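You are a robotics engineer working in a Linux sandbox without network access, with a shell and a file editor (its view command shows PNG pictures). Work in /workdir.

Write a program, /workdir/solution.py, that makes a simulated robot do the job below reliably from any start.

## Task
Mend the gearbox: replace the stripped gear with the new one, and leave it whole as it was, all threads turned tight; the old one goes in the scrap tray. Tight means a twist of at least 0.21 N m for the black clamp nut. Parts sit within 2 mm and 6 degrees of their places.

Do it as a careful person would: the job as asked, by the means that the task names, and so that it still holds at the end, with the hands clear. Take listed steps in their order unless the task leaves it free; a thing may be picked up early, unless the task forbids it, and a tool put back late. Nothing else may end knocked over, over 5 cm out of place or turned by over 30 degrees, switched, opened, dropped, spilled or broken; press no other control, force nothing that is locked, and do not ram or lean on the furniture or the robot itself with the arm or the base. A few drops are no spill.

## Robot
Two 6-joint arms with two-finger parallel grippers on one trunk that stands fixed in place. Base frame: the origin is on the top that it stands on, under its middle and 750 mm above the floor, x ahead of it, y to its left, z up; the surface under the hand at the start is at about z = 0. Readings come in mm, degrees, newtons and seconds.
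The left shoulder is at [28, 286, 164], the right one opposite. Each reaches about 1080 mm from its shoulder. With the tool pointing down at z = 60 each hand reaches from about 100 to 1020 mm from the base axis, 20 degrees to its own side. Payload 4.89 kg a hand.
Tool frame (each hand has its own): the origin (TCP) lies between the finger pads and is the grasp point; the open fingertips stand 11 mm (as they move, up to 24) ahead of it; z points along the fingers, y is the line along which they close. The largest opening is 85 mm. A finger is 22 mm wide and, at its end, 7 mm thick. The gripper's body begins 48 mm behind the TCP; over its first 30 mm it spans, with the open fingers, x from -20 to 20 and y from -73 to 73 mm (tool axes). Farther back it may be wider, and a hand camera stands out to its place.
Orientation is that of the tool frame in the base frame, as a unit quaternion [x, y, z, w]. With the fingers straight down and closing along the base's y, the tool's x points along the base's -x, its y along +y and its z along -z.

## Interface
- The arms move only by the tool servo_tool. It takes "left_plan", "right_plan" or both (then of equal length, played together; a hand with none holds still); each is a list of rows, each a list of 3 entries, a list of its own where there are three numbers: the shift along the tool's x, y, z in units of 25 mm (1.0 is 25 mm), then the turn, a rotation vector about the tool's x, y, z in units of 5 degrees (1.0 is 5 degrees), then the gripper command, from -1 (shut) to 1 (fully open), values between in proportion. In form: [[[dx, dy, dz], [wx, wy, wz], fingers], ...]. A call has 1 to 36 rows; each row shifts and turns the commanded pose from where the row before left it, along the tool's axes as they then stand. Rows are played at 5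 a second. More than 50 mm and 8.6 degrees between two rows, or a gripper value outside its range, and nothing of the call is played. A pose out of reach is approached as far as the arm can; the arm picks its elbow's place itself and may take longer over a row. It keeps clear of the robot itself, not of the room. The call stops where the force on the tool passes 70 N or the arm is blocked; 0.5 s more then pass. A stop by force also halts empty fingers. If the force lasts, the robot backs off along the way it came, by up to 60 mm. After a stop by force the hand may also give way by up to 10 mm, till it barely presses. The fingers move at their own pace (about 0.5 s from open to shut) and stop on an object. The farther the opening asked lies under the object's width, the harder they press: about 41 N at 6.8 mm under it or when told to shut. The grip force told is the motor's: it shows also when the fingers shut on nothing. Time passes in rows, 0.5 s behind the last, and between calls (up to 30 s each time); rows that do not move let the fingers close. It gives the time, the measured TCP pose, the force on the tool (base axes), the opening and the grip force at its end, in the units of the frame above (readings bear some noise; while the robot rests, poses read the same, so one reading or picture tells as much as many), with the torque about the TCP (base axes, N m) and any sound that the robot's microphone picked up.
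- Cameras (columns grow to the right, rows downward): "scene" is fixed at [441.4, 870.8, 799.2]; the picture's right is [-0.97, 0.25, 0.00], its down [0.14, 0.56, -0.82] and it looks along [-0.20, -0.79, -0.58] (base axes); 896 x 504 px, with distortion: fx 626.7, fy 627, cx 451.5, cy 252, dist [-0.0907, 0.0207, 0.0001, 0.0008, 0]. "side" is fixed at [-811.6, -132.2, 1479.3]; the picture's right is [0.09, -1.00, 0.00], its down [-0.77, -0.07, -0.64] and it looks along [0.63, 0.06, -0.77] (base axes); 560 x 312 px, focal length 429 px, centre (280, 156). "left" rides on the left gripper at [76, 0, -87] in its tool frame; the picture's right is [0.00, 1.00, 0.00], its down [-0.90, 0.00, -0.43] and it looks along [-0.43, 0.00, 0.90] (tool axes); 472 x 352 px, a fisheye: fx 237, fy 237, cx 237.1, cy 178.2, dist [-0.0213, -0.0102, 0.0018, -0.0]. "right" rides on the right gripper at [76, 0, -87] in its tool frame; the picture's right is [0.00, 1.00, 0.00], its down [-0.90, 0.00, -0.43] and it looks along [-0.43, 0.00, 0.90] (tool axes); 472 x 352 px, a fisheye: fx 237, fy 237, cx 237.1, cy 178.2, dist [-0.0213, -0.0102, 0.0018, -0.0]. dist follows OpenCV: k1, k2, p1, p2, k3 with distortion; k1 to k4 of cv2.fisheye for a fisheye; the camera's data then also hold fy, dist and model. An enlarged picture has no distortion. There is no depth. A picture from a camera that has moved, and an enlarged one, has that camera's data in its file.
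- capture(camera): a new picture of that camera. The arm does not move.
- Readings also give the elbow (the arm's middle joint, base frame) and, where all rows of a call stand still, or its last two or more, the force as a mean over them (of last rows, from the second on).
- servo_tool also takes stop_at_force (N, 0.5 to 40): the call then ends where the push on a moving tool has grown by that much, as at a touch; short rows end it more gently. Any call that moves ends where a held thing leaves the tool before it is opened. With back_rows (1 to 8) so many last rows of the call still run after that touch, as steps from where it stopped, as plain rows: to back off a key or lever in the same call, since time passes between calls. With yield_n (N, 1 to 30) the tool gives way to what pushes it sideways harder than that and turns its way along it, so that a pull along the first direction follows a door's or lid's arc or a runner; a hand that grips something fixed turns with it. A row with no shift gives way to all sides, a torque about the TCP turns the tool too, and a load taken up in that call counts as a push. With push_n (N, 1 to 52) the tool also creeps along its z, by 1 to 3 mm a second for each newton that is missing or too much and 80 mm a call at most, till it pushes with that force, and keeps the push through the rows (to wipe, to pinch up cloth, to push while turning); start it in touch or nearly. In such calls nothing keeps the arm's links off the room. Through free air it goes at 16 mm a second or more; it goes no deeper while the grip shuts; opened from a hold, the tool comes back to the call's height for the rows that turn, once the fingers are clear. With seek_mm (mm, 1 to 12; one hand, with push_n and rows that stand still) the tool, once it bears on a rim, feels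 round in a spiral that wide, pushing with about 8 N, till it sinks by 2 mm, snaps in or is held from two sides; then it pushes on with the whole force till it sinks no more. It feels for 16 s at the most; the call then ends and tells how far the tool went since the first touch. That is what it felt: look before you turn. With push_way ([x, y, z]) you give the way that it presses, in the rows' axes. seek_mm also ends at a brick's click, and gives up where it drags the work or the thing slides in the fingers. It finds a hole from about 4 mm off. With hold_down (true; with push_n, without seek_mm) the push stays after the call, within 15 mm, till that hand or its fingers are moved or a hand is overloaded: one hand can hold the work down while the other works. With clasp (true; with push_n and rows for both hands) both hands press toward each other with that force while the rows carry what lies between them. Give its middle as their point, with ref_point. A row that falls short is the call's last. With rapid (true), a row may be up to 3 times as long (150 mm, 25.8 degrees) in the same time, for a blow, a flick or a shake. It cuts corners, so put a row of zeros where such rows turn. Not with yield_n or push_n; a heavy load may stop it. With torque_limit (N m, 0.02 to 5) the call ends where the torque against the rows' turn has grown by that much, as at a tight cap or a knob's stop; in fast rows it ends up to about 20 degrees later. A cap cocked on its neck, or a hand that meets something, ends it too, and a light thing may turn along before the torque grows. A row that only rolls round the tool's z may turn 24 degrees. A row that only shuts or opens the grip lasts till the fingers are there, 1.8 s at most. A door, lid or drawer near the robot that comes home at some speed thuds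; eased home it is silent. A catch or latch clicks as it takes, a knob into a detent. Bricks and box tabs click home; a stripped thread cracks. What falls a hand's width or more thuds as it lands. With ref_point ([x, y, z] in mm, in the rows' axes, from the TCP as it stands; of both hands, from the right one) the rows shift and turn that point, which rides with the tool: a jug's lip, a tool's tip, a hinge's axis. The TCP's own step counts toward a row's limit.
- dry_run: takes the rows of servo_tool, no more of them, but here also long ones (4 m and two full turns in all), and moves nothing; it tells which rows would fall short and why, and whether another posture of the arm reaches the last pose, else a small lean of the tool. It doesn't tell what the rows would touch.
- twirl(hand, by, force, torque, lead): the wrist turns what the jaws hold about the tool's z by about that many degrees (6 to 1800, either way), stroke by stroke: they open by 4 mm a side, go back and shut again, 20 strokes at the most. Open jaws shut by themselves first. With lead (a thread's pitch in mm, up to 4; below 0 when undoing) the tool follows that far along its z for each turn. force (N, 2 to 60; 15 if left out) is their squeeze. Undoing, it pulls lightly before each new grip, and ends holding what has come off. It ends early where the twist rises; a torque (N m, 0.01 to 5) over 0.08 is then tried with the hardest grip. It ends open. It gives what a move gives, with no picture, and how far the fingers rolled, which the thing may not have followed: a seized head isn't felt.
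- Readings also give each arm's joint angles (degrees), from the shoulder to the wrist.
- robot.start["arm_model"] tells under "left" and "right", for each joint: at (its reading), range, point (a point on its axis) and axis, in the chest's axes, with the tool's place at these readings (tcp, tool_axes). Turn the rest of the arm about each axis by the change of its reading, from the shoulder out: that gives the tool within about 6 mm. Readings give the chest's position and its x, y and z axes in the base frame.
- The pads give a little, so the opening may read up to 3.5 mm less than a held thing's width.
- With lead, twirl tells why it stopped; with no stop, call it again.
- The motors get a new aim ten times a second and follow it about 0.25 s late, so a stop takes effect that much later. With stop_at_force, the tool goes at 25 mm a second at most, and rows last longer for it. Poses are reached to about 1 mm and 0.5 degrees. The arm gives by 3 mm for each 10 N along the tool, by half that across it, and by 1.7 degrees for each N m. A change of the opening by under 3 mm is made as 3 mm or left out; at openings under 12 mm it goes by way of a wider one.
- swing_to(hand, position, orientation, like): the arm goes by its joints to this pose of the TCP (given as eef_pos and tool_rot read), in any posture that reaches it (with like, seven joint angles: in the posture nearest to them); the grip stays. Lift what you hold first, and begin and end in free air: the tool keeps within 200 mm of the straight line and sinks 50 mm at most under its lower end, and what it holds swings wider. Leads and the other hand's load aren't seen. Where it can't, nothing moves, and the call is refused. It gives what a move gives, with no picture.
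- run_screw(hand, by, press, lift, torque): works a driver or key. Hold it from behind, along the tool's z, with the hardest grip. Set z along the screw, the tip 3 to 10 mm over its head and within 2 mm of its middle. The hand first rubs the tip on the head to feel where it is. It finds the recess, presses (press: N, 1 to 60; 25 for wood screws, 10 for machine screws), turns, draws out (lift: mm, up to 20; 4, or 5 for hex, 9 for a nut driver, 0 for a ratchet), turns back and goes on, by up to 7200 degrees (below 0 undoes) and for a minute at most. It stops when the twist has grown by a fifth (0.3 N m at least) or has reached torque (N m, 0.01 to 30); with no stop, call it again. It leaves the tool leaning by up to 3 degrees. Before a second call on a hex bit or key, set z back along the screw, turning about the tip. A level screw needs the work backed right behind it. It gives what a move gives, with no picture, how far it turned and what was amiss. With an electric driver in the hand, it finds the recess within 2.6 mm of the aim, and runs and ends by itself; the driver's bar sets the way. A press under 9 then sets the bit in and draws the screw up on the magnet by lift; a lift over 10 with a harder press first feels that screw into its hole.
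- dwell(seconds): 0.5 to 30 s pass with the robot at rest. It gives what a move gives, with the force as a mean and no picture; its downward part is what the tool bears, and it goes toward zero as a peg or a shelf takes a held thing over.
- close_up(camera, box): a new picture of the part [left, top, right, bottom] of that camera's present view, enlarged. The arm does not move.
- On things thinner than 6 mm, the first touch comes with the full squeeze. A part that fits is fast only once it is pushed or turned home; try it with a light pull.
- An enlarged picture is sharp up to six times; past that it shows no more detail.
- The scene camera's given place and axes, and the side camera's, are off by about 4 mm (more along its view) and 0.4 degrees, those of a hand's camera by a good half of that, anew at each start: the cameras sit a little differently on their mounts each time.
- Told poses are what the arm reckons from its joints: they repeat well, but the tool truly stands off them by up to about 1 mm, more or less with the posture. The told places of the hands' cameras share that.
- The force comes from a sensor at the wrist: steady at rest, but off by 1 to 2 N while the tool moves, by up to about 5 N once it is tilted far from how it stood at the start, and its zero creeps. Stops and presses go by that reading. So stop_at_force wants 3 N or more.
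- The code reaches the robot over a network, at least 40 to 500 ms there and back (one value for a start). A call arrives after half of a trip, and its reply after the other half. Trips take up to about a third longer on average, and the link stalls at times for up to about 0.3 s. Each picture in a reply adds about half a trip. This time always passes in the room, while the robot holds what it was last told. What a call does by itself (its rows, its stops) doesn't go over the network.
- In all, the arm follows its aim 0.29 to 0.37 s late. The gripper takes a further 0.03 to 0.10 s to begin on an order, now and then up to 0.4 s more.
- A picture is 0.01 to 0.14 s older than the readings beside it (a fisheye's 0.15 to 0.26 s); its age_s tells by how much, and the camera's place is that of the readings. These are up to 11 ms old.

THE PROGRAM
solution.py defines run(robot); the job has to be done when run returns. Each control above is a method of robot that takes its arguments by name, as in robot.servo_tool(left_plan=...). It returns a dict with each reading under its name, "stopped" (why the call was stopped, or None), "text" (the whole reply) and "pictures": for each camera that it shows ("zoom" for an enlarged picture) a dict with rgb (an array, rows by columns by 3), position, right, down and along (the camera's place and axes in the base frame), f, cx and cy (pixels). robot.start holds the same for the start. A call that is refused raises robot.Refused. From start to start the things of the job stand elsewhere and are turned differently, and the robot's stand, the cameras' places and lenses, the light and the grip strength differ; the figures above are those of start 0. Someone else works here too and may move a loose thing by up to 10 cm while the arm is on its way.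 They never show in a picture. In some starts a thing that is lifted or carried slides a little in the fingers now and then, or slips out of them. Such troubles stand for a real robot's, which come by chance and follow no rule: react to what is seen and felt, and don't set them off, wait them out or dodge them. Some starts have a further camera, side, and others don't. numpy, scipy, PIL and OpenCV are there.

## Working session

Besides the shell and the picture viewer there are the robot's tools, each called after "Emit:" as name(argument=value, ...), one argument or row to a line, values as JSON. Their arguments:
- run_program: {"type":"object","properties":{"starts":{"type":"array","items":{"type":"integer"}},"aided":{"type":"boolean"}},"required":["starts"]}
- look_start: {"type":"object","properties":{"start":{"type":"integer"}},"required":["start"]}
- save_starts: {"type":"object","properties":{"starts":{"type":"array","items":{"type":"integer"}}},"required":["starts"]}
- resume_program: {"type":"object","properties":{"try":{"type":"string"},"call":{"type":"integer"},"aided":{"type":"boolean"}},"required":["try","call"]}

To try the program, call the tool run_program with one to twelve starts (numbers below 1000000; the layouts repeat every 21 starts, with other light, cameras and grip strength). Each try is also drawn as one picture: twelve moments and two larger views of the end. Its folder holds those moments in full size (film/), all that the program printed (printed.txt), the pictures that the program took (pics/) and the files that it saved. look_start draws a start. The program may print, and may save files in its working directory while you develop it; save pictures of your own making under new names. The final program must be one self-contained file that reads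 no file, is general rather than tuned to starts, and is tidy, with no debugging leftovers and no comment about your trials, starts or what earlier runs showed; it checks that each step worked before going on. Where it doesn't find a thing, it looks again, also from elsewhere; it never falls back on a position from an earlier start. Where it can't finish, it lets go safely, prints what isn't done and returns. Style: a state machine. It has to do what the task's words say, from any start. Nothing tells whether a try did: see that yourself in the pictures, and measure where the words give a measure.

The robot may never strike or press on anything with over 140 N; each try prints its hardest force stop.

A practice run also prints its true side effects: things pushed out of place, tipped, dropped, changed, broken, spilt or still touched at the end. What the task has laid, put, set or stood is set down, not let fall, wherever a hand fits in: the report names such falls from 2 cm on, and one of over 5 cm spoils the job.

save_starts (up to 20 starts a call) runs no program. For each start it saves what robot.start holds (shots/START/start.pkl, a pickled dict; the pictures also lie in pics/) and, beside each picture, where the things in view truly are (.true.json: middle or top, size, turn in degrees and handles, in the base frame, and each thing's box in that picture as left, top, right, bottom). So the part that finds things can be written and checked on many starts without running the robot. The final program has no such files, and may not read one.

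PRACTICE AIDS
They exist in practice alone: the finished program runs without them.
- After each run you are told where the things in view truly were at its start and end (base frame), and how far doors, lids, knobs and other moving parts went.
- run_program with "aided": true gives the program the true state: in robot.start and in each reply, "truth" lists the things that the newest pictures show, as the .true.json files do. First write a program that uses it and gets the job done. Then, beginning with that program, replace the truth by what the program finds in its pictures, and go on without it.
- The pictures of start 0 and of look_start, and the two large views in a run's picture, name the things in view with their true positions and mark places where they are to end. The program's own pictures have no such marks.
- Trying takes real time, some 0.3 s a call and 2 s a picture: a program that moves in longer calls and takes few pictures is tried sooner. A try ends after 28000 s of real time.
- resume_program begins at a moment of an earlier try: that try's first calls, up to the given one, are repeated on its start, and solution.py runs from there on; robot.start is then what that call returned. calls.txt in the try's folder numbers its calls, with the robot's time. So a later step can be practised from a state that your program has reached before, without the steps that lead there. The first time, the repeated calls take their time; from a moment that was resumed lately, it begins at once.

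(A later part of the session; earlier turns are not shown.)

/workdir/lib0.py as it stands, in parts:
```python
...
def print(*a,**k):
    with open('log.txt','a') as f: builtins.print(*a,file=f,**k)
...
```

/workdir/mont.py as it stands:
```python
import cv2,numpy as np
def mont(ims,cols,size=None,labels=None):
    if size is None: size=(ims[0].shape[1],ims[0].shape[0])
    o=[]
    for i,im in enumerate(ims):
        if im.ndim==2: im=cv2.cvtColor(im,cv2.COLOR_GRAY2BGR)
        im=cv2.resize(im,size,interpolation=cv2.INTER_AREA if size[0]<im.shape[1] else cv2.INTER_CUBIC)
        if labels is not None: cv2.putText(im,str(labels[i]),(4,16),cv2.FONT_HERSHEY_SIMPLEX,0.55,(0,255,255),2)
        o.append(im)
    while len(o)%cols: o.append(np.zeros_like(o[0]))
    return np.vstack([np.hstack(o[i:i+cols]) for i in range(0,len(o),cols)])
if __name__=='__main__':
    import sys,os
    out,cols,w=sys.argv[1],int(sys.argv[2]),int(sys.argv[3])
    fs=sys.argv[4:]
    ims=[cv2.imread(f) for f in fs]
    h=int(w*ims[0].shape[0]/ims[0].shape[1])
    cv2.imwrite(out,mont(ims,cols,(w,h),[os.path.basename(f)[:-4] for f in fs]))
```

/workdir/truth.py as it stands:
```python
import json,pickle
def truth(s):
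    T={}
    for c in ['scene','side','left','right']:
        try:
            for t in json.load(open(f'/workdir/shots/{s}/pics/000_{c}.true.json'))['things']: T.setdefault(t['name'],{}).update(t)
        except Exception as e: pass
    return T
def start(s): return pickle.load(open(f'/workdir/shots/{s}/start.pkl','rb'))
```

View /workdir/v/a.jpg

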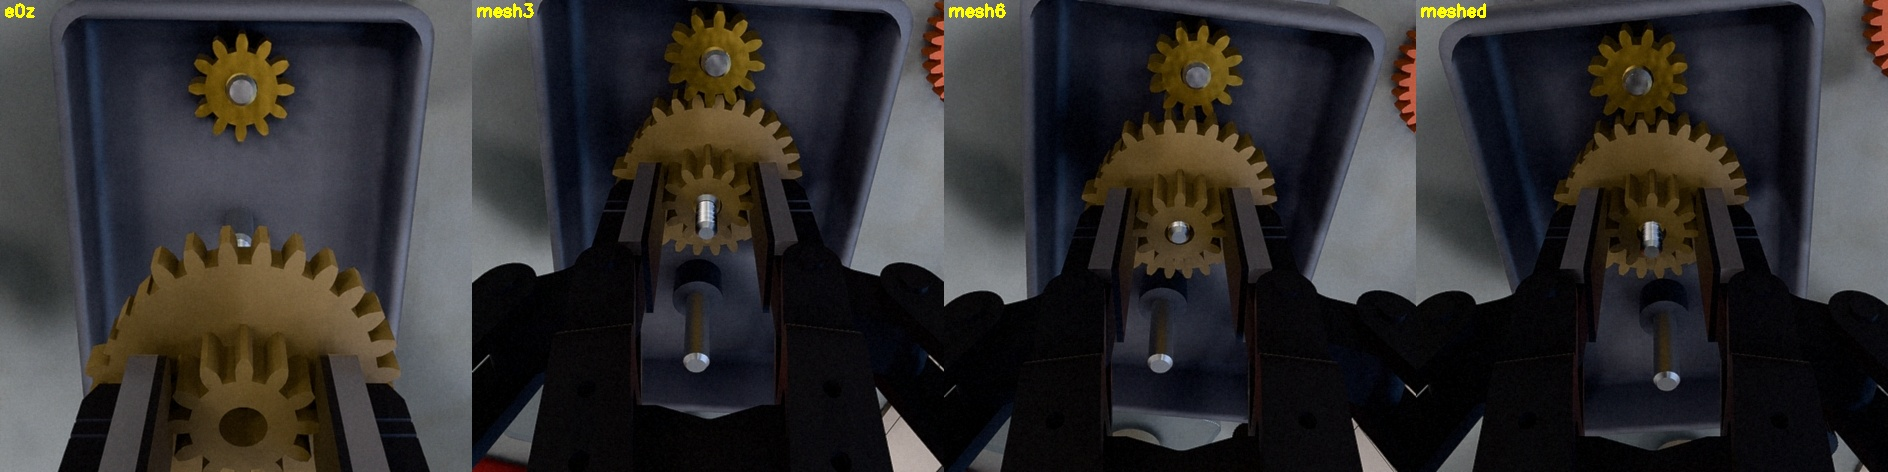

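```bash
cd /workdir
python3 -c "
from truth import *
import numpy as np
from scipy.spatial.transform import Rotation as Rot
np.set_printoptions(suppress=True,linewidth=200)
A=[]
for s in range(40):
    d=start(s)
    for h in ('left','right'):
        R=Rot.from_quat(d[h+'_tool_rot']).as_matrix(); P=d['pictures'][h]
        A.append([*R.T@(P['position']-d[h+'_eef_pos']),*R.T@P['along'],*R.T@P['right'],P['f'],P['cx'],P['cy'],*P['rgb'].shape[:2],P['model']=='fisheye',*d['arm_model'][h]['point'][0]*np.array([1,1 if h=='left' else -1,1]),*Rot.from_matrix(R@np.diag([-1,1,-1])).as_rotvec(degrees=True),d[h+'_elbow'][0]])
A=np.array(A); print(A.min(0).round(3)); print(A.max(0).round(3)); print(A.mean(0).round(4))
print({k:start(0)['arm_model'][k]['range'] for k in ('left','right')}=={k:start(7)['arm_model'][k]['range'] for k in ('left','right')})
"
mkdir -p src; cat > src/a_geometry.py <<'E'
"""Mends the gearbox: takes it apart, swaps the stripped gear for the new one and builds it up again.

Lengths are in mm and angles in degrees. Poses are 4 x 4 matrices in the base frame unless their name says
otherwise; a part's own frame has its origin where its axis meets its underside.
"""
import itertools
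from dataclasses import dataclass, field

import cv2
import numpy as np
from scipy import ndimage, signal
from scipy.spatial.transform import Rotation

UP = np.array([0.0, 0.0, 1.0])


# ---------------------------------------------------------------------------------------------- geometry

def shift(x=0.0, y=0.0, z=0.0):
    pose = np.eye(4)
    pose[:3, 3] = x, y, z
    return pose


def turn(x=0.0, y=0.0, z=0.0):
    pose = np.eye(4)
    pose[:3, :3] = cv2.Rodrigues(np.radians(np.array([x, y, z], float)))[0]
    return pose


def upright(point, yaw=0.0):
    return shift(*point) @ turn(z=yaw)


def inverse(pose):
    return np.linalg.inv(pose)


def carried(pose, points):
    return np.asarray(points, float) @ pose[:3, :3].T + pose[:3, 3]


def turn_of(pose):
    return Rotation.from_matrix(pose[:3, :3]).as_rotvec(degrees=True)


def bearing(vector):
    return float(np.degrees(np.arctan2(vector[1], vector[0])))


def heading(angle):
    angle = np.radians(angle)
    return np.stack([np.cos(angle), np.sin(angle), np.zeros_like(angle)], -1)


def yaw_of(pose):
    return bearing(pose[:3, 0])


def tilt_of(pose):
    return float(np.degrees(np.arccos(np.clip(pose[2, 2], -1, 1))))


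def wrap(angle, period=360.0):
    return (angle + period / 2) % period - period / 2


def length(vector):
    return np.linalg.norm(vector, axis=-1)


def unit(vector):
    return vector / np.maximum(length(vector), 1e-9)[..., None]


def apart(a, b):
    """The level distance between two poses."""
    return float(length(a[:2, 3] - b[:2, 3]))


E
cat > src/b_view.py <<'E'
# ---------------------------------------------------------------------------------------------- pictures

def fingertip(opening):
    """How far the fingertips stand ahead of the TCP at this opening."""
    return float(np.interp(opening, [0, 28, 36, 50, 68, 85], [24.0, 23.7, 22.8, 20.7, 16.8, 11.0]))


class View:
    """A hand camera's picture, with the poses of the camera and of its hand."""

    def __init__(self, data, mount_error, tool, opening):
        self.data = data
        self.rgb = data["rgb"]
        self.told = shift(*data["position"])
        axes = np.column_stack([data["right"], data["down"], data["along"]])
        self.told[:3, :3] = Rotation.from_matrix(axes).as_matrix()
        self.pose = self.told @ mount_error
        self.tool, self.opening = tool, opening
        self.screens = []
        self.tone = cv2.GaussianBlur(np.log(self.rgb.astype(np.float32) + 25), (0, 0), 0.8)

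    @property
    def eye(self):
        return self.pose[:3, 3]

    def pixels(self, local):
        """Where points, given in the camera's frame, lie in the picture."""
        flat, depth = local[..., :2], local[..., 2:]
        if self.data.get("model") == "fisheye":
            off_axis = np.maximum(length(flat), 1e-9)[..., None]
            angle = np.minimum(np.arctan2(off_axis, depth), 1.5)
            flat = flat / off_axis * angle * np.polyval([*self.data["dist"][::-1], 1], angle ** 2)
        else:
            flat = flat / np.maximum(depth, 1.0)
        focal = [self.data["f"], self.data.get("fy", self.data["f"])]
        return flat * focal + [self.data["cx"] - 0.5, self.data["cy"] - 0.5]

    def project(self, points):
        return self.pixels(carried(inverse(self.pose), points))

    def scale(self, point):
        """Pixels to the millimetre at this point."""
        return self.data["f"] / length(np.asarray(point) - self.eye)

    def sees(self, points):
        """Which points lie in the picture, hidden neither by the gripper nor by a disc listed in screens."""
        local = carried(inverse(self.pose), points)
        spot = self.pixels(local)
        seen = ((spot > 3) & (spot < np.array(self.rgb.shape[1::-1]) - 4)).all(-1)
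        seen &= local[..., 2] > 0.53 * length(local)
        to_tool = inverse(self.tool)
        tip = fingertip(self.opening)
        for x, reach, thickness in ((11, tip + 1, 11), (0, tip + 1, 11), (-11, tip + 1, 11), (8, tip - 22, 30),
                                    (-8, tip - 22, 30), (18, tip - 38, 50), (-18, tip - 38, 50)):
            before, hit = self._crossing(to_tool, points, 0, x)
            side = np.abs(hit[..., 1]) - self.opening / 2
            finger = (side > -1) & (side < thickness) & (hit[..., 2] < reach)
            seen &= ~(before & (finger | (hit[..., 2] < -42)))
        for pose, radius in self.screens:
            before, hit = self._crossing(inverse(pose), points, 2, 0)
            seen &= ~(before & (length(hit) < radius))
        return seen

    def _crossing(self, to_frame, points, axis, level):
        """Where the rays to points cross a coordinate plane of a frame, and whether they do so on their way."""
        eye = carried(to_frame, self.eye)
        ray = carried(to_frame, points) - eye
        share = (level - eye[axis]) / np.where(np.abs(ray[..., axis]) < 1e-6, 1e-6, ray[..., axis])
        return (share > 0) & (share < 0.997), eye + ray * share[..., None]

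    def sample(self, image, points):
        spot = self.project(points).astype(np.float32)
        return cv2.remap(image, spot[..., 0], spot[..., 1], cv2.INTER_LINEAR, borderMode=cv2.BORDER_REPLICATE)


def grid(pose, half, step):
    """A square grid of points in a pose's xy plane, indexed by y, then x."""
    line = np.arange(-round(half / step), round(half / step) + 1) * step
    x, y = np.meshgrid(line, line)
    return carried(pose, np.dstack([x, y, np.zeros_like(x)]))


E
cat > dev.py <<'E'
import glob,pickle,sys,os,time
for _f in sorted(glob.glob('/workdir/src/*.py')): exec(compile(open(_f).read(),_f,'exec'))
from mont import mont
np.set_printoptions(suppress=True,linewidth=200,precision=2)
def load(f,err=np.eye(4),h=None):
    P=pickle.load(open(f,'rb')); st=P['state']
    h=h or min(('left','right'),key=lambda h:np.linalg.norm(np.array(st[h+'_eef_pos'])-P['position']))
    T=shift(*st[h+'_eef_pos']); T[:3,:3]=Rotation.from_quat(st[h+'_tool_rot']).as_matrix()
    v=View(P,err,T,st[h+'_opening']); v.hand=h; v.truth={t['name']:t for t in P.get('truth') or []}; return v
E
cat > t1.py <<'E'
from dev import *
ims=[]
for f,c,half in (('006_start2/s2z',(191.3,74.4,64),18),('009_start2/e0z',(191.3,74.4,64),18),('006_start2/s2z',(203,36,64),34),('006_start2/o3z',(310,110,10),42)):
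    v=load(f'runs/{f}.pkl'); G=grid(upright(c,-73),half,half/235)
    im=v.sample(v.rgb,G); im[~v.sees(G)]//=3; ims.append(im[...,::-1].copy())
cv2.imwrite('v/a.jpg',mont(ims,4))
E
python3 t1.py
```

```text
[  74.527   -0.8    -87.25    -0.432   -0.002    0.902   -0.003    1.      -0.003  237.     237.1    178.2    352.     472.       1.      60.     420.       0.      -0.115   -0.115   -0.115 -252.   ]
[ 76.8     0.952 -86.     -0.428   0.002   0.904   0.002   1.      0.003 237.    237.1   178.2   352.    472.      1.     60.    420.      0.      0.115   0.229   0.115 197.9  ]
[ 75.6865   0.0127 -86.6645  -0.4303   0.0002   0.9027   0.       1.      -0.0002 237.     237.1    178.2    352.     472.       1.      60.     420.       0.      -0.      -0.0014   0.0115  57.975 ]
True
```

View /workdir/v/a.jpg

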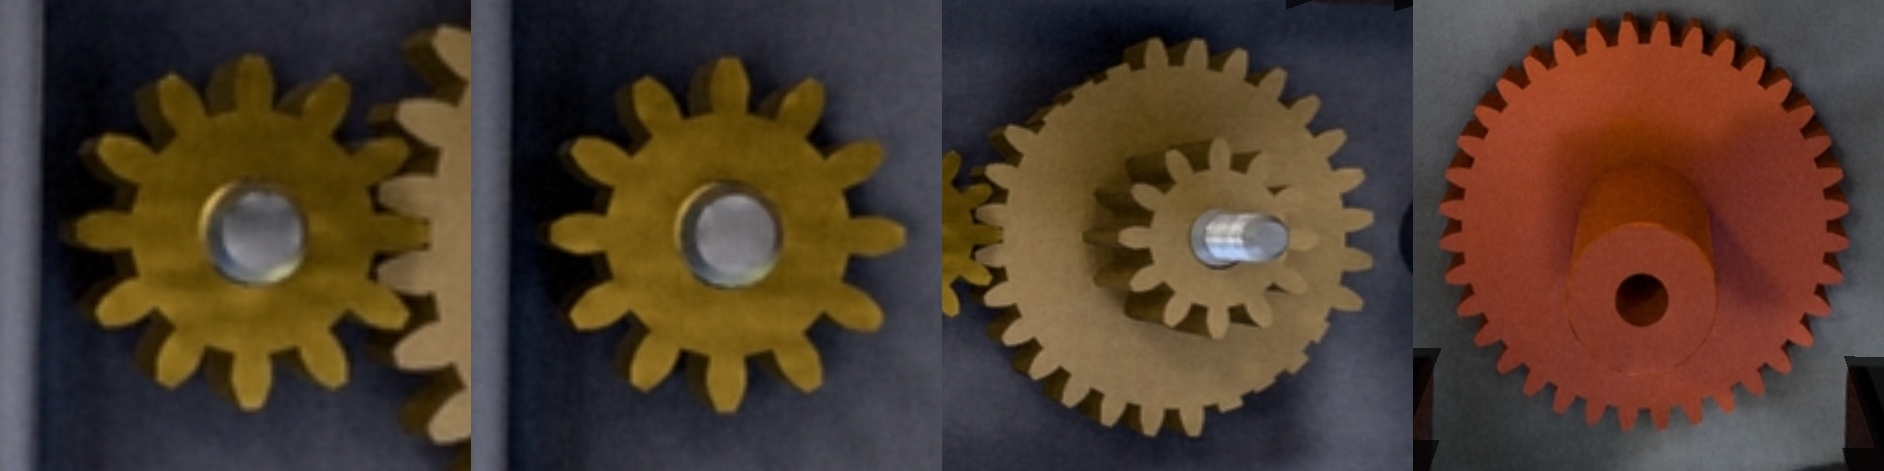

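```bash
cd /workdir; cat > src/c_edges.py <<'E'
# ---------------------------------------------------------------------------------------------- outlines
# An outline is an array of edge points, each with its level outward normal: x, y, z, nx, ny, nz.

def circle(radius, z, x=0.0):
    normals = heading(np.linspace(0, 360, int(24 + 2.5 * radius), endpoint=False))
    return np.hstack([normals * radius + [x, 0, z], normals])


def teeth(count, z):
    """The face of an involute gear of module 2, whose pitch radius equals its count; a tooth points along x."""
    def involute(radius):
        pressure = np.arccos(np.minimum(1, count * np.cos(np.radians(20)) / radius))
        return np.tan(pressure) - pressure

    def flank(radius, side):
        half = (np.pi / 2 - BACKLASH) / count + involute(count) - involute(radius)
        return radius * heading(side * np.degrees(half))

    gap = heading(180 / count)
    points, normals = [(count + 1.6) * heading(0), (count - DEDENDUM) * gap], [heading(0), gap]
    for radius, side in itertools.product(count + np.array([-1.6, -0.3, 0.9]), (1, -1)):
        points.append(flank(radius, side))
        normals.append(side * np.cross(UP, unit(flank(radius + 0.05, side) - points[-1])))
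    tooth = np.hstack([np.array(points) + z * UP, normals])
    return np.vstack([placed(turn(z=360 * k / count), tooth) for k in range(count)])


def rectangle(long, wide, z, x=0.0, corner=12.0, spacing=3.0):
    """The straight sides of a rectangle with round corners."""
    sides = []
    for angle, reach, span in ((0, long, wide), (90, wide, long), (180, long, wide), (270, wide, long)):
        along = np.arange(corner - span / 2, span / 2 - corner + 0.1, spacing)
        side = np.array([[reach / 2, y, z, 1, 0, 0] for y in along])
        sides.append(placed(upright([x, 0, 0], angle), side))
    return np.vstack(sides)


def placed(pose, outline):
    return np.hstack([carried(pose, outline[:, :3]), outline[:, 3:] @ pose[:3, :3].T])


def nudge(step):
    return shift(*step[:3]) @ turn(*step[3:])


def edge_frames(view, outline):
    """Where an outline's points lie in a picture, and the directions across its edge there."""
    spots = view.project(outline[:, :3])
    along = unit(view.project(outline[:, :3] + 0.2 * np.cross(UP, outline[:, 3:])) - spots)
    return spots, along[:, ::-1] * [1, -1]


def find_edges(view, spots, across, reach):
    """For each spot the offset in pixels of the likeliest edge within reach, and that edge's strength."""
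    steps = np.arange(-np.ceil(reach) - 1.5, np.ceil(reach) + 1.6, 0.5)
    line = (spots[:, None] + steps[None, :, None] * across[:, None]).astype(np.float32)
    profile = sum(cv2.remap(view.tone, *np.moveaxis(line + np.float32(k * across[:, None, ::-1] * [1, -1]), -1, 0),
                            cv2.INTER_CUBIC, borderMode=cv2.BORDER_REPLICATE) for k in (-1, 0, 1)) / 3
    slope = length(profile[:, 2:] - profile[:, :-2])
    before, here, after, steps = slope[:, :-2], slope[:, 1:-1], slope[:, 2:], steps[2:-2]
    merit = np.sqrt(here) * ((here >= before) & (here > after)) * np.exp(-(steps / reach) ** 2)
    pick = np.arange(len(spots)), merit.argmax(1)
    bend = np.minimum(before[pick] - 2 * here[pick] + after[pick], -1e-6)
    offset = steps[pick[1]] + np.clip(0.25 * (before[pick] - after[pick]) / bend, -0.25, 0.25)
    return offset, here[pick] * (merit[pick] > 0)


def match(view, outline, pose, reach):
    """Pairs the visible points of a part's outline with edges: gives points, edge spots, directions, weights."""
    outline = outline[view.sees(carried(pose, outline[:, :3]))]
    if len(outline) < 6:
        return None
    spots, across = edge_frames(view, placed(pose, outline))
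    scale = view.scale(carried(pose, outline[:, :3].mean(0)))
    offset, strength = find_edges(view, spots, across, max(2.0, reach * scale))
    weight = strength ** 2 / (strength ** 2 + 0.035 ** 2)
    return outline[:, :3], spots + across * offset[:, None], across, weight, scale


def agreement(view, outline, pose):
    """The share of an outline's visible points that lie on an edge, and how many are visible."""
    paired = match(view, outline, pose, 0.6)
    if paired is None:
        return 0.0, 0
    points, found, across, weight, scale = paired
    miss = np.abs(((view.project(carried(pose, points)) - found) * across).sum(1))
    return float(np.mean(weight * (miss < max(0.6, 0.25 * scale)))), len(points)


def fit(views, outline, pose, leeway, reaches=(1.5, 0.8, 0.5, 0.4), mount_leeway=None):
    """Moves a pose until the outline lies on the views' edges.

    leeway tells how far each of the pose's six values may be off, in its own frame. With mount_leeway the
    error of the camera's mount is fitted too, and given as well.
    """
    spread = np.array([*leeway, *(mount_leeway or [0] * 6)], float)
    free = np.flatnonzero(spread)
    step = np.zeros(12)
    cameras = [view.pose for view in views]

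    def misses(step, pairs):
        part, mount = pose @ nudge(step[:6]), nudge(step[6:])
        return np.concatenate([((view.pixels(carried(inverse(camera @ mount) @ part, points)) - found) * across).sum(1)
                               for view, camera, (points, found, across, _, _) in pairs])

    for reach in reaches:
        pairs = [(view, camera, match(view, outline, pose @ nudge(step[:6]), reach))
                 for view, camera in zip(views, cameras)]
        pairs = [pair for pair in pairs if pair[2]]
        if not pairs:
            break
        trust = np.concatenate([pair[2][3] for pair in pairs])
        slack = np.concatenate([np.full(len(pair[2][3]), max(0.5, 0.35 * reach * pair[2][4])) for pair in pairs])
        miss = misses(step, pairs)
        slopes = np.column_stack([(misses(step + 0.01 * np.eye(12)[k], pairs) - miss) / 0.01 for k in free])
        change = np.zeros(len(free))
        for _ in range(6):
            weighted = slopes.T * trust / (slack ** 2 + (miss + slopes @ change) ** 2) / 3
            change = -np.linalg.solve(weighted @ slopes + np.diag(spread[free] ** -2),
                                      weighted @ miss + step[free] / spread[free] ** 2)
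        step[free] += change
        for view, camera in zip(views, cameras):
            view.pose = camera @ nudge(step[6:])
    fitted = pose @ nudge(step[:6])
    return (fitted, nudge(step[6:])) if mount_leeway else fitted


BACKLASH, DEDENDUM = 0.15, 2.7
E
cat >> dev.py <<'E'
def draw(v,items,k=2,crop=None):
    im=cv2.resize(np.ascontiguousarray((255*(v.rgb[...,::-1]/255.)**0.7).astype(np.uint8)),None,fx=k,fy=k,interpolation=cv2.INTER_CUBIC)
    for o,pose in items:
        X=carried(pose,o[:,:3]); s=v.sees(X)
        for u,ok in zip(v.project(X),s):
            if np.abs(u).max()<3000: cv2.circle(im,tuple((((u+.5)*k-.5)*16).astype(int).tolist()),14,(0,255,0) if ok else (0,0,255),-1,cv2.LINE_AA,4)
    return im
def ps(T): return '(%.2f %.2f %.2f) yaw %.2f tilt %.2f'%(*T[:3,3],yaw_of(T),tilt_of(T))
E
cat > t2.py <<'E'
from dev import *
import dev
R='runs/006_start2/'
V=[load(R+n+'.pkl') for n in ('s1z','s2z')]
def best(V,o,c,period,lee=(2,2,1,0,0,5)):
    r=[]
    for y in np.arange(0,period,period/6):
        p=fit(V,o,upright(c,y-73),lee); r.append((np.mean([agreement(v,o,p)[0] for v in V]),y,p))
    return max(r,key=lambda t:t[0])[2]
w=best(V[:1],teeth(28,0),(203.2,36.1,64),360/28)
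w,m=fit(V,teeth(28,0),w,(2,2,1,0,0,5),(1.5,1.5,.8,.5,.4),(2,2,2,.2,.2,.2))
print(ps(w),m[:3,3],turn_of(m),[agreement(v,teeth(28,0),w) for v in V])
def resid(v,o,p):
    o=o[v.sees(carried(p,o[:,:3]))]; W=placed(p,o)
    s,a=edge_frames(v,W); off,st=find_edges(v,s,a,0.6*v.scale(p[:3,3]))
    k=((v.project(W[:,:3]+0.1*W[:,3:])-s)*a).sum(1)/0.1
    return o,off/k,st
def prof(V,n,p):
    o,r,st=map(np.concatenate,zip(*[resid(v,teeth(n,0),p) for v in V]))
    rad=np.round(length(o[:,:2])-n,1)
    print('  prof',n,{float(x):round(float(np.median(r[(rad==x)&(st>.04)])),2) for x in np.unique(rad)})
prof(V,28,w)
for n,c,VV in ((12,(203.2,36.1,74.5),V),(12,(191.3,74.4,64),V),(36,(217.3,-9.6,74),[load(R+'o1z.pkl',m)]),(36,(310.2,110.7,9),[load(R+'o3z.pkl',m)]),(12,(191.3,74.4,64),[load('runs/009_start2/e0z.pkl',m)])):
    p=best(VV,teeth(n,0),c,360/n); print(n,ps(p),[agreement(v,teeth(n,0),p) for v in VV]); prof(VV,n,p)
def circ(V,r,c,name,lz=2):
    p=upright(c)
    for i in range(3):
        p=fit(V,circle(r,0),p,(2,2,lz,0,0,0),(1,.6,.4) if i==0 else (.4,.4))
        o,d,st=map(np.concatenate,zip(*[resid(v,circle(r,0),p) for v in V])); r+=np.median(d[st>.03])
    print(name,'r %.2f'%r,p[:3,3],np.round([agreement(v,circle(r,0),p)[0] for v in V],2)); return circle(r,0),p
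it=[circ(V,2.2,(203.2,36.1,90),'stud'),circ(V,2.8,(217.3,-9.6,88),'outshaft'),circ(V,3,(191.3,74.4,66),'pinshaft'),circ(V,8,(217.3,-9.6,65),'collar')]
a=draw(V[0],it+[(teeth(28,0),w)]);b=draw(V[1],it+[(teeth(28,0),w)]+[(rectangle(150,86,76),upright((207.9,20.8,0),-73)),(rectangle(142,78,76),upright((207.9,20.8,0),-73))])
cv2.imwrite('v/a.jpg',mont([a,b],2))
V=[load('runs/005_start2/c%dz.pkl'%i,m) for i in range(3)]
O=(216.8,-10.8)
circ(V,12,(*O,98),'hub');circ(V,4.2,(*O,98),'hubbore');circ(V,19,(*O,92),'boss');p=best(V,teeth(36,0),(*O,74),10);print(ps(p))
V=[load('runs/004_start2/nz%d.pkl'%i,m) for i in range(3)]
circ(V,14.6,(203.3,36.2,106),'nut');circ(V,3.2,(203.3,36.2,106),'nutbore')
V=[load(R+'cov_tz.pkl',m)]
circ(V,19,(270.2,-189.8,16),'boss',0);circ(V,12.5,(270.2,-189.8,16),'bossbore',0);circ(V,3.5,(222.3,-189.3,4),'hole',0)
circ([load(R+'s3z.pkl',m)],4.2,(203,36.4,119.3),'bore',0)
E
python3 t2.py
```

```text
(203.03 35.08 60.91) yaw -65.87 tilt 0.00 [-0.47 -0.19 -0.28] [-0.01 -0.03 -0.01] [(0.8544530868530273, 224), (0.8818431496620178, 224)]
  prof 28 {-2.7: 0.07, -1.6: 0.05, -0.3: 0.01, 0.9: -0.02, 1.6: -0.06}
12 (203.03 35.09 73.25) yaw -72.32 tilt 0.00 [(0.9196334481239319, 96), (0.9030116200447083, 96)]
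  prof 12 {-2.7: 0.13, -1.6: 0.1, -0.3: 0.01, 0.9: -0.01, 1.6: -0.0}
12 (190.69 73.68 66.45) yaw -72.45 tilt 0.00 [(0.21776966750621796, 96), (0.9100744128227234, 96)]
  prof 12 {-2.7: -0.11, -1.6: 0.09, -0.3: -0.03, 0.9: -0.07, 1.6: -0.23}
36 (217.29 -10.05 74.17) yaw -70.12 tilt 0.00 [(0.3599822223186493, 288)]
  prof 36 {-2.7: 0.26, -1.6: -0.09, -0.3: -0.09, 0.9: -0.02, 1.6: 0.05}
36 (309.70 110.19 6.51) yaw -67.98 tilt 0.00 [(0.9866718649864197, 288)]
  prof 36 {-2.7: 0.06, -1.6: 0.02, -0.3: -0.01, 0.9: -0.03, 1.6: -0.06}
12 (191.10 72.91 64.22) yaw -72.47 tilt 0.00 [(0.9734993577003479, 96)]
  prof 12 {-2.7: 0.06, -1.6: 0.11, -0.3: 0.0, 0.9: -0.04, 1.6: 0.0}
stud r 2.48 [203.55  36.34  90.57] [0.47 0.28]
outshaft r 3.12 [217.97 -10.61  87.46] [0.99 0.35]
pinshaft r 3.09 [191.79  73.63  63.84] [0.99 0.41]
collar r 7.93 [216.99  -8.99  64.05] [0.29 0.45]
hub r 11.84 [216.27 -10.39  98.37] [0.31 0.14 0.52]
hubbore r 4.10 [216.21 -11.85  96.51] [0.35 1.   0.99]
boss r 18.82 [216.16 -12.02  90.14] [0.66 0.78 0.96]
(216.20 -11.26 72.83) yaw -67.09 tilt 0.00
nut r 14.43 [202.8   36.08 104.93] [0.88 0.48 0.42]
nutbore r 3.17 [203.07  35.31 104.67] [1.   1.   0.35]
boss r 18.48 [ 269.66 -189.98   16.  ] [0.79]
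bossbore r 12.03 [ 269.86 -190.33   16.  ] [1.]
hole r 3.42 [ 222.87 -189.88    4.  ] [0.96]
bore r 4.06 [202.67  36.07 119.3 ] [1.]
```

View /workdir/v/a.jpg

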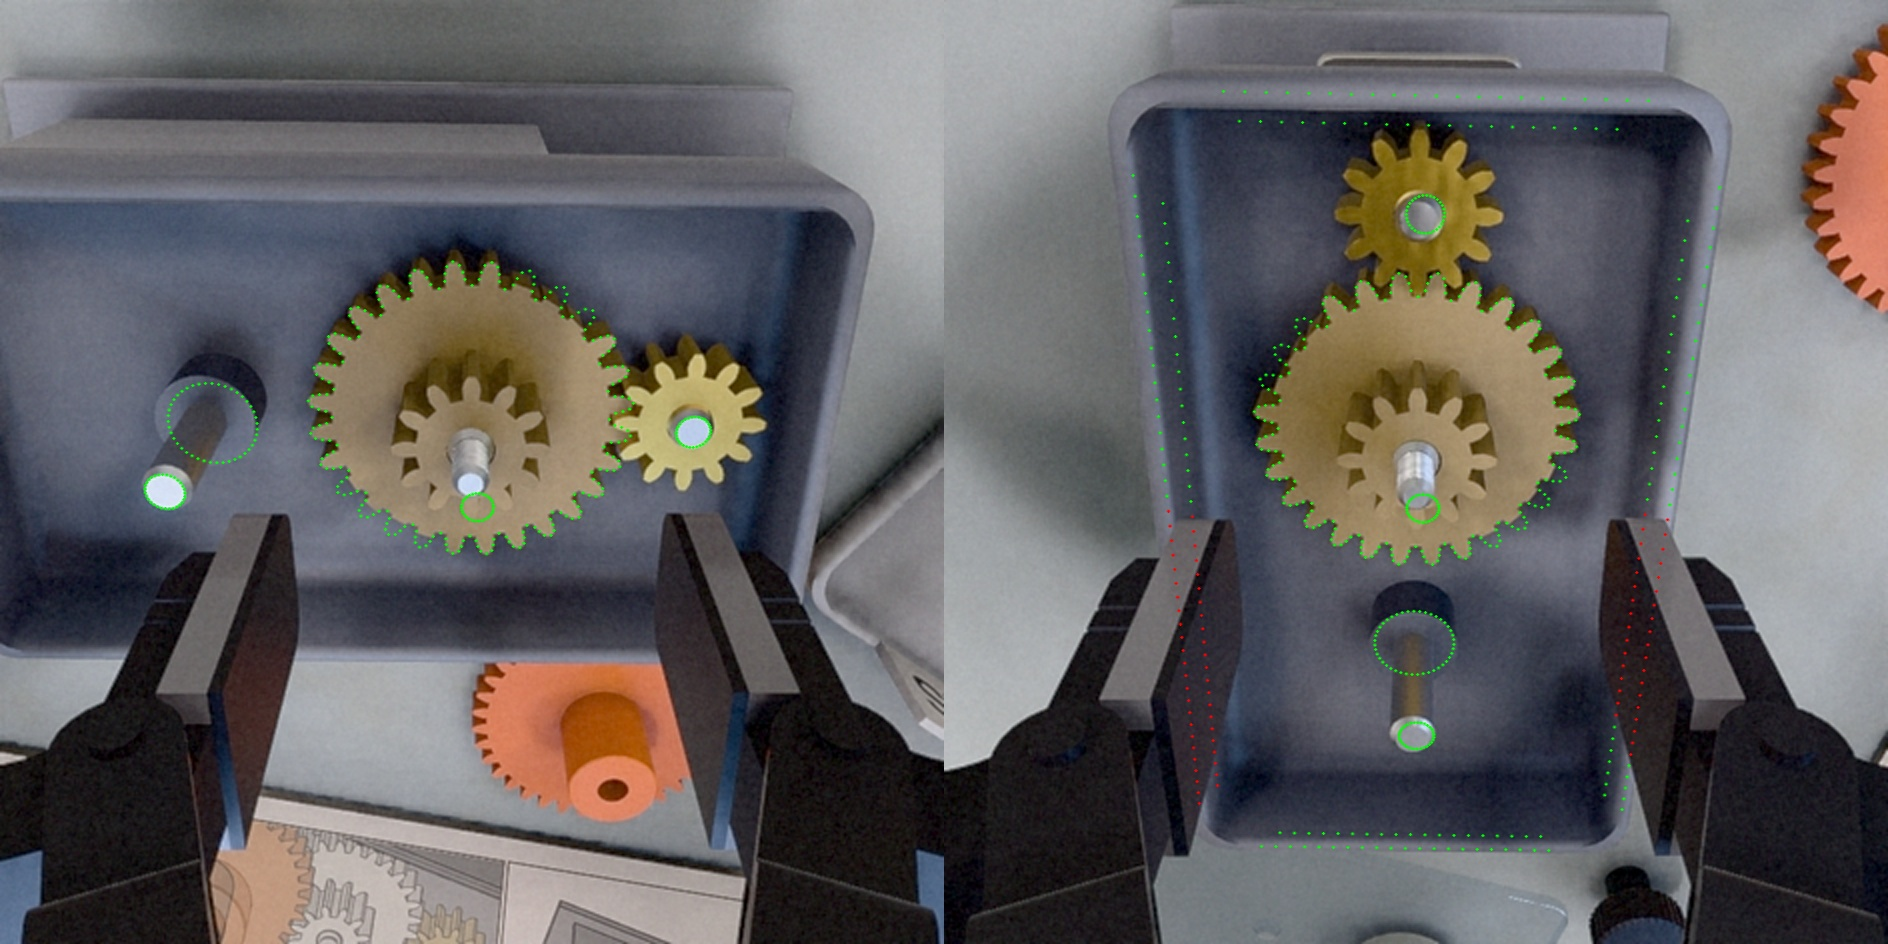

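```bash
cd /workdir; cat > t3.py <<'E'
from dev import *
from scipy.optimize import least_squares
R3,R4,R5,R6,R9=['runs/00%d_start2/'%i for i in (3,4,5,6,9)]
N,O,Pn=(203.2,36.1),(217.3,-9.6),(191.3,74.4); N5,O5,P5=(202,35),(216.8,-10.8),(189.7,73.2)
S=[R6+'s1z',R6+'s2z']; C=[R5+'c0z',R5+'c1z',R5+'c2z']; NZ=[R4+'nz0',R4+'nz1',R4+'nz2',R3+'box_z2',R3+'box2_z']
F=[('wheel',-28,(*N,62),S+[R6+'o2z']),('small',-12,(*N,74.5),S+[R6+'o1z']),('pinion',-12,(*Pn,64),S+[R9+'e0z',R6+'o2z']),
('stud',2.2,(*N,87),S+[R6+'o1z']),('outshaft',3,(*O,88),S+[R9+'mesh3',R9+'mesh6']),('pinshaft',3,(*Pn,65),S+[R9+'e0z']),('collar',9,(*O,65),S+[R9+'mesh3']),
('orange5',-36,(*O5,73),C+[R5+'c3z']),('hubbore5',4.1,(*O5,98),C),('hub5',11.8,(*O5,98),C),('boss5',18.6,(*O5,92),C),('small5',-12,(*N5,74.5),C+[R5+'c1s']),('stud5',2.2,(*N5,87),C+[R5+'c1s']),
('nutbore',3.2,(*N,106),NZ),('nut',14.5,(*N,106),NZ),('wheel4',-28,(*N,62),NZ),('pinion4',-12,(*Pn,64),[NZ[1],NZ[3]]),('orange4',-36,(*O,73),[NZ[0],NZ[4],R3+'box_z']),('hubbore4',4.1,(*O,98),[NZ[0],NZ[1],NZ[4]]),
('orangeT',-36,(310.2,110.7,8),[R6+'o3z'])]
shape=lambda r:teeth(-r,0) if r<0 else circle(r,0)
obs=[];x0=[0]*7
for i,(n,r,c,fs) in enumerate(F):
    o=shape(r); yaw=0
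    for f in fs:
        v=load(f+'.pkl'); best=(0,None)
        for dx,dy in itertools.product((-1.5,0,1.5),repeat=2):
            for y in ([0] if r>0 else np.arange(3)*120/-r):
                p=fit([v],o,upright(np.add(c,[dx,dy,0]),y-73),(2,2,0,0,0,5*(r<0))); a=agreement(v,o,p)[0]
                if a>best[0]: best=(a,p)
        if best[0]<0.45: print('skip',n,f,best[0]); continue
        p=fit([v],o,best[1],(2,2,2,0,0,5*(r<0)),(.5,.4))
        if r<0:
            if not any(q[0]==i for q in obs): yaw=yaw_of(p)
            p=upright(p[:3,3],yaw+wrap(yaw_of(p)-yaw,360/-r))
        obs.append((i,v,match(v,o,p,.4)))
    x0+=[*c,yaw if r<0 else r]
def res(x,sep=False):
    out=[]
    for i,v,(pts,found,ac,w,sc) in obs:
        q=x[7+4*i:11+4*i]; r=F[i][1]
        X=carried(upright(q[:3],q[3]),pts) if r<0 else pts*q[3]/r+q[:3]
        out.append(((v.pixels(carried(inverse(v.told@nudge(x[:6])),X))+x[6]-found)*ac).sum(1)*np.sqrt(w))
    return out if sep else np.concatenate(out+[x[:3]/2,x[3:6]/.2])
r=least_squares(res,x0,loss='cauchy',f_scale=.4); x=r.x
print('mount',x[:7])
for i,f in enumerate(F): print(f[0],x[7+4*i:11+4*i],[round(float(np.median(np.abs(e))),2) for e,q in zip(res(x,True),obs) if q[0]==i])
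pickle.dump(nudge(x[:6]),open('mount2.pkl','wb'))
E
time python3 t3.py
```

```text
skip outshaft runs/009_start2/mesh3 0
skip stud5 runs/005_start2/c0z 0.4469846487045288
skip wheel4 runs/004_start2/nz1 0.408541202545166
skip wheel4 runs/004_start2/nz2 0.3863356411457062
mount [-0.43 -0.16 -0.62  0.02 -0.09  0.15  0.01]
wheel [203.01  34.92  60.73 -66.05] [0.2, 0.31, 0.28]
small [202.96  34.89  72.88 -72.58] [0.47, 0.24, 0.31]
pinion [191.04  72.81  62.64 -72.66] [0.28, 0.42, 0.33, 0.21]
stud [202.87  34.84  85.18   6.91] [0.26, 0.79, 0.1]
outshaft [217.05 -10.71  88.59  10.65] [0.17, 0.32, 0.54]
pinshaft [191.04  72.78  65.73  10.41] [0.11, 0.5, 0.11]
collar [217.   -10.73  63.49  31.01] [0.34, 0.17, 0.37]
orange5 [216.18 -12.02  71.51 -67.26] [0.24, 0.16, 0.17, 0.76]
hubbore5 [216.17 -12.    96.36  14.23] [0.29, 0.24, 0.14]
hub5 [216.17 -11.99  95.84  41.08] [0.24, 0.31, 0.18]
boss5 [216.13 -12.06  90.05  65.23] [0.24, 0.46, 0.17]
small5 [201.64  33.27  72.9  -72.29] [0.24, 0.19, 0.22, 0.29]
stud5 [201.87  33.32  84.89   6.97] [0.09, 0.96, 0.12]
nutbore [203.07  35.18 104.57  11.1 ] [0.1, 0.14, 0.89, 0.16, 0.26]
nut [202.99  35.21 103.61  50.74] [0.52, 0.54, 0.61, 0.66, 2.19]
wheel4 [203.07  35.19  60.5  -66.36] [0.2, 0.25, 0.24]
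pinion4 [191.21  73.07  62.95 -72.82] [0.23, 0.28]
orange4 [217.2  -10.4   71.45 -67.8 ] [0.15, 0.08, 0.13]
hubbore4 [217.23 -10.41  96.35  14.09] [0.1, 0.11, 0.1]
orangeT [309.59 109.97   6.69 -68.15] [0.09]
real	0m46.956s
user	0m57.734s
sys	0m0.475s
```

```bash
cd /workdir; cat >> t3.py <<'E'
for i,v,(pts,found,ac,w,sc) in obs:
    if F[i][1]>0:
        q=x[7+4*i:11+4*i]; T=v.told@nudge(x[:6]); d=v.data
        ray=np.c_[(found-[d['cx']-.5,d['cy']-.5])/d['f'],np.ones(len(found))]@T[:3,:3].T
        X=T[:3,3]+ray*((q[2]-T[2,3])/ray[:,2])[:,None]
        print(F[i][0],'%.2f/%.2f/%.2f'%(np.median(length(X-q[:3])),length(pts).mean(),q[3]),end='; ')
E
python3 t3.py | tail -22
```

```text
mount [-0.43 -0.16 -0.62  0.02 -0.09  0.15  0.01]
wheel [203.01  34.92  60.73 -66.05] [0.2, 0.31, 0.28]
small [202.96  34.89  72.88 -72.58] [0.47, 0.24, 0.31]
pinion [191.04  72.81  62.64 -72.66] [0.28, 0.42, 0.33, 0.21]
stud [202.87  34.84  85.18   6.91] [0.26, 0.79, 0.1]
outshaft [217.05 -10.71  88.59  10.65] [0.17, 0.32, 0.54]
pinshaft [191.04  72.78  65.73  10.41] [0.11, 0.5, 0.11]
collar [217.   -10.73  63.49  31.01] [0.34, 0.17, 0.37]
orange5 [216.18 -12.02  71.51 -67.26] [0.24, 0.16, 0.17, 0.76]
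hubbore5 [216.17 -12.    96.36  14.23] [0.29, 0.24, 0.14]
hub5 [216.17 -11.99  95.84  41.08] [0.24, 0.31, 0.18]
boss5 [216.13 -12.06  90.05  65.23] [0.24, 0.46, 0.17]
small5 [201.64  33.27  72.9  -72.29] [0.24, 0.19, 0.22, 0.29]
stud5 [201.87  33.32  84.89   6.97] [0.09, 0.96, 0.12]
nutbore [203.07  35.18 104.57  11.1 ] [0.1, 0.14, 0.89, 0.16, 0.26]
nut [202.99  35.21 103.61  50.74] [0.52, 0.54, 0.61, 0.66, 2.19]
wheel4 [203.07  35.19  60.5  -66.36] [0.2, 0.25, 0.24]
pinion4 [191.21  73.07  62.95 -72.82] [0.23, 0.28]
orange4 [217.2  -10.4   71.45 -67.8 ] [0.15, 0.08, 0.13]
hubbore4 [217.23 -10.41  96.35  14.09] [0.1, 0.11, 0.1]
orangeT [309.59 109.97   6.69 -68.15] [0.09]
stud 2.02/2.20/6.91; stud 2.03/2.20/6.91; stud 2.01/2.20/6.91; outshaft 3.06/3.00/10.65; outshaft 3.05/3.00/10.65; outshaft 3.27/3.00/10.65; pinshaft 3.03/3.00/10.41; pinshaft 3.06/3.00/10.41; pinshaft 3.00/3.00/10.41; collar 8.93/9.00/31.01; collar 9.01/9.00/31.01; collar 9.03/9.00/31.01; hubbore5 4.13/4.10/14.23; hubbore5 4.12/4.10/14.23; hubbore5 4.12/4.10/14.23; hub5 11.86/11.80/41.08; hub5 11.89/11.80/41.08; hub5 11.91/11.80/41.08; boss5 18.86/18.60/65.23; boss5 18.79/18.60/65.23; boss5 18.92/18.60/65.23; stud5 2.04/2.20/6.97; stud5 2.31/2.20/6.97; stud5 2.02/2.20/6.97; nutbore 3.21/3.20/11.10; nutbore 3.18/3.20/11.10; nutbore 3.25/3.20/11.10; nutbore 3.24/3.20/11.10; nutbore 3.08/3.20/11.10; nut 14.64/14.50/50.74; nut 14.70/14.50/50.74; nut 14.66/14.50/50.74; nut 14.75/14.50/50.74; nut 14.93/14.50/50.74; hubbore4 4.08/4.10/14.09; hubbore4 4.10/4.10/14.09; hubbore4 4.03/4.10/14.09; 
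```

```bash
cd /workdir; grep -n "q\[3\]\|x0+=" t3.py; cat >> t3.py <<'E'
print()
i,v,(pts,found,ac,w,sc)=[o for o in obs if F[o[0]][0]=='hubbore5'][0]
q=x[7+4*i:11+4*i]; print(q,F[i][1],pts[:2],(pts*q[3]/F[i][1])[:2])
for rad in (4.12,q[3]):
    X=pts*rad/F[i][1]+q[:3]; print(rad,np.median(np.abs(((v.pixels(carried(inverse(v.told@nudge(x[:6])),X))+x[6]-found)*ac).sum(1))),w[:5])
E
python3 t3.py | tail -8
```

```text
27:    x0+=[*c,yaw if r<0 else r]
32:        X=carried(upright(q[:3],q[3]),pts) if r<0 else pts*q[3]/r+q[:3]
44:        print(F[i][0],'%.2f/%.2f/%.2f'%(np.median(length(X-q[:3])),length(pts).mean(),q[3]),end='; ')
hubbore4 [217.23 -10.41  96.35  14.09] [0.1, 0.11, 0.1]
orangeT [309.59 109.97   6.69 -68.15] [0.09]
stud 2.02/2.20/6.91; stud 2.03/2.20/6.91; stud 2.01/2.20/6.91; outshaft 3.06/3.00/10.65; outshaft 3.05/3.00/10.65; outshaft 3.27/3.00/10.65; pinshaft 3.03/3.00/10.41; pinshaft 3.06/3.00/10.41; pinshaft 3.00/3.00/10.41; collar 8.93/9.00/31.01; collar 9.01/9.00/31.01; collar 9.03/9.00/31.01; hubbore5 4.13/4.10/14.23; hubbore5 4.12/4.10/14.23; hubbore5 4.12/4.10/14.23; hub5 11.86/11.80/41.08; hub5 11.89/11.80/41.08; hub5 11.91/11.80/41.08; boss5 18.86/18.60/65.23; boss5 18.79/18.60/65.23; boss5 18.92/18.60/65.23; stud5 2.04/2.20/6.97; stud5 2.31/2.20/6.97; stud5 2.02/2.20/6.97; nutbore 3.21/3.20/11.10; nutbore 3.18/3.20/11.10; nutbore 3.25/3.20/11.10; nutbore 3.24/3.20/11.10; nutbore 3.08/3.20/11.10; nut 14.64/14.50/50.74; nut 14.70/14.50/50.74; nut 14.66/14.50/50.74; nut 14.75/14.50/50.74; nut 14.93/14.50/50.74; hubbore4 4.08/4.10/14.09; hubbore4 4.10/4.10/14.09; hubbore4 4.03/4.10/14.09; 
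[216.17 -12.    96.36  14.23] 4.1 [[4.1  0.   0.  ]
 [4.03 0.75 0.  ]] [[14.23  0.    0.  ]
 [13.99  2.62  0.  ]]
4.12 9.776899924164208 [0.99 0.94 0.99 0.99 1.  ]
14.234160118046228 0.2875811213153465 [0.99 0.94 0.99 0.99 1.  ]
```

```bash
cd /workdir; cat >> t3.py <<'E'
pickle.dump((v.data,x,q,pts,found,ac),open('dbg.pkl','wb'))
for rad in (4.12,q[3]):
    X=pts*rad/F[i][1]+q[:3]; print(X[::9],v.pixels(carried(inverse(v.told@nudge(x[:6])),X))[::9].tolist())
print(found[::9].tolist(),ac[::9].tolist(),sc)
E
python3 t3.py | tail -10 | sed -E 's/([0-9]\.[0-9]{2})[0-9]+/\1/g'
```

```text
14.23 0.28 [0.99 0.94 0.99 0.99 1.  ]
[[220.29 -12.    96.36]
 [215.79  -7.9   96.36]
 [212.12 -12.76  96.36]
 [217.29 -15.97  96.36]] [[231.36, 229.03], [242.31, 245.45], [260.20, 234.59], [246.06, 219.91]]
[[230.4  -12.    96.36]
 [214.85   2.17  96.36]
 [202.17 -14.62  96.36]
 [220.06 -25.7   96.36]] [[196.15, 219.20], [234.71, 274.91], [296.04, 238.51], [247.45, 186.49]]
[[246.24, 219.47], [231.24, 234.01], [248.34, 245.66], [260.16, 229.74]] [[-0.01, 0.99], [0.99, -0.09], [-0.14, -0.98], [-0.96, 0.27]] 3.61
```

```bash
cd /workdir; head -38 t3.py | sed 's|else pts\*q\[3\]/r+q\[:3\]|else carried(upright(q[:3],-73),pts*q[3]/r)|; s|x\[3:6\]/.2\]|x[3:6]/.2,[30*(x[7+4*8+2]-98)]]|' > t3b.py; python3 t3b.py | grep -v skip; cat > t4.py <<'E'
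from dev import *
m=pickle.load(open('mount2.pkl','rb'))
case=upright((207.6,19.65,0),-72.72)
def profile(v,pose,z,name,L,W):
    out=[]
    for ang,lo,span in ((0,L,25),(90,W,55),(180,L,25),(270,W,55)):
        d=np.arange(lo-10,lo+10,.1); X=np.array([[[a,y,z] for y in np.linspace(-span,span,40)] for a in d]); X=carried(pose@turn(z=ang),X)
        s=v.sees(X).all(0)
        if s.sum()<8: continue
        g=length(np.gradient(v.sample(v.tone,X)[:,s].mean(1),axis=0)); pk=signal.find_peaks(g,prominence=.004)[0]
        e=carried(inverse(pose@turn(z=ang)),v.eye)
        print(name,ang,'view %.0f'%np.degrees(np.arctan2(e[0]-lo,e[2]-z)),[(round(float(d[k]),1),round(float(g[k]*1000))) for k in pk])
for f in ('006_start2/s1z','006_start2/s2z','009_start2/e0z','006_start2/o1z','006_start2/o2z'): profile(load(f'runs/{f}.pkl',m),case,76,f[-3:],75,43)
profile(load('runs/006_start2/cov_tz.pkl',m),upright((238,-190.2,0),-.5),4,'cov',78,46)
ims=[]
for f,c,half in (('003_start2/box_z2',(203.07,35.2,106),18),('005_start2/nut_tz',(300.4,-150.5,26),22),('003_start2/box2_z',(203.07,35.2,106),32),('004_start2/tw5',(202,34.4,118),22)):
    v=load(f'runs/{f}.pkl',m); G=grid(upright(c,-73),half,half/235)
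    im=v.sample(v.rgb,G); ims.append((255*(im[...,::-1]/255.)**.5).astype(np.uint8))
cv2.imwrite('v/a.jpg',mont(ims,4))
E
python3 t4.py
```

```text
mount [-0.43 -0.13 -0.62  0.03 -0.1   0.16 -0.01]
wheel [203.01  34.93  60.73 -66.05] [0.19, 0.31, 0.28]
small [202.96  34.89  72.89 -72.59] [0.46, 0.23, 0.31]
pinion [191.05  72.81  62.65 -72.66] [0.28, 0.42, 0.33, 0.21]
stud [202.89  34.85  85.17   2.  ] [0.25, 0.77, 0.09]
outshaft [217.05 -10.71  88.6    3.08] [0.17, 0.33, 0.54]
pinshaft [191.04  72.78  65.74   3.01] [0.11, 0.51, 0.11]
collar [216.99 -10.72  63.5    8.98] [0.36, 0.17, 0.36]
orange5 [216.18 -12.02  71.52 -67.26] [0.24, 0.15, 0.17, 0.76]
hubbore5 [216.17 -12.    96.38   4.12] [0.3, 0.23, 0.15]
hub5 [216.17 -11.99  95.86  11.88] [0.23, 0.33, 0.19]
boss5 [216.12 -12.05  90.07  18.87] [0.25, 0.41, 0.18]
small5 [201.64  33.27  72.9  -72.3 ] [0.25, 0.19, 0.22, 0.29]
stud5 [201.87  33.32  84.9    2.02] [0.1, 0.94, 0.11]
nutbore [203.07  35.18 104.58   3.21] [0.09, 0.16, 0.9, 0.15, 0.28]
nut [203.    35.21 103.62  14.68] [0.5, 0.52, 0.6, 0.67, 2.19]
wheel4 [203.07  35.19  60.5  -66.36] [0.2, 0.24, 0.24]
pinion4 [191.2   73.06  62.98 -72.83] [0.23, 0.28]
orange4 [217.2  -10.4   71.45 -67.8 ] [0.15, 0.08, 0.13]
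hubbore4 [217.23 -10.41  96.35   4.08] [0.09, 0.12, 0.11]
orangeT [309.6  109.97   6.69 -68.16] [0.09]
s1z 90 view -40 [(35.1, 12), (40.7, 52), (43.9, 28), (50.1, 7), (50.6, 7)]
s1z 180 view -23 [(68.9, 23), (73.3, 88), (75.8, 15), (76.5, 12)]
s1z 270 view 13 [(33.8, 9), (42.8, 67), (45.6, 23), (46.7, 7), (49.3, 20), (50.3, 14)]
s2z 0 view -50 [(71.8, 47), (75.1, 23)]
s2z 90 view -17 [(35.4, 35), (37.4, 18), (41.4, 67), (44.1, 37), (44.9, 67)]
s2z 180 view 7 [(65.6, 22), (67.5, 17), (69.7, 33), (72.6, 12), (73.3, 10), (74.0, 171), (77.6, 38), (79.2, 25), (80.0, 59), (80.9, 94), (81.8, 43)]
s2z 270 view -16 [(35.9, 50), (38.5, 12), (41.9, 80), (44.7, 18)]
e0z 90 view -14 [(36.8, 27), (39.4, 12), (41.6, 61), (44.6, 49), (45.2, 67), (48.9, 5)]
e0z 270 view -13 [(34.7, 18), (36.9, 45), (38.6, 13), (41.8, 77), (44.5, 21), (45.2, 12)]
o1z 0 view -16 [(67.3, 50), (68.3, 36), (73.5, 81), (76.1, 48), (77.0, 81)]
o1z 90 view -38 [(34.1, 14), (36.9, 20), (40.8, 65), (43.9, 48)]
o1z 270 view 12 [(34.5, 23), (36.6, 14), (38.7, 10), (42.3, 148), (45.8, 35), (46.7, 12), (49.4, 22), (50.5, 9)]
o2z 0 view -15 [(67.6, 15), (69.6, 15), (74.2, 37), (76.0, 15), (77.1, 53)]
o2z 90 view -37 [(38.5, 33), (50.8, 25)]
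o2z 270 view 12 [(42.8, 71), (45.6, 26), (46.8, 6), (49.1, 14)]
cov 0 view -39 [(76.7, 61)]
cov 90 view -17 [(43.9, 14), (45.3, 44)]
cov 270 view -16 [(43.9, 16), (45.1, 36)]
```

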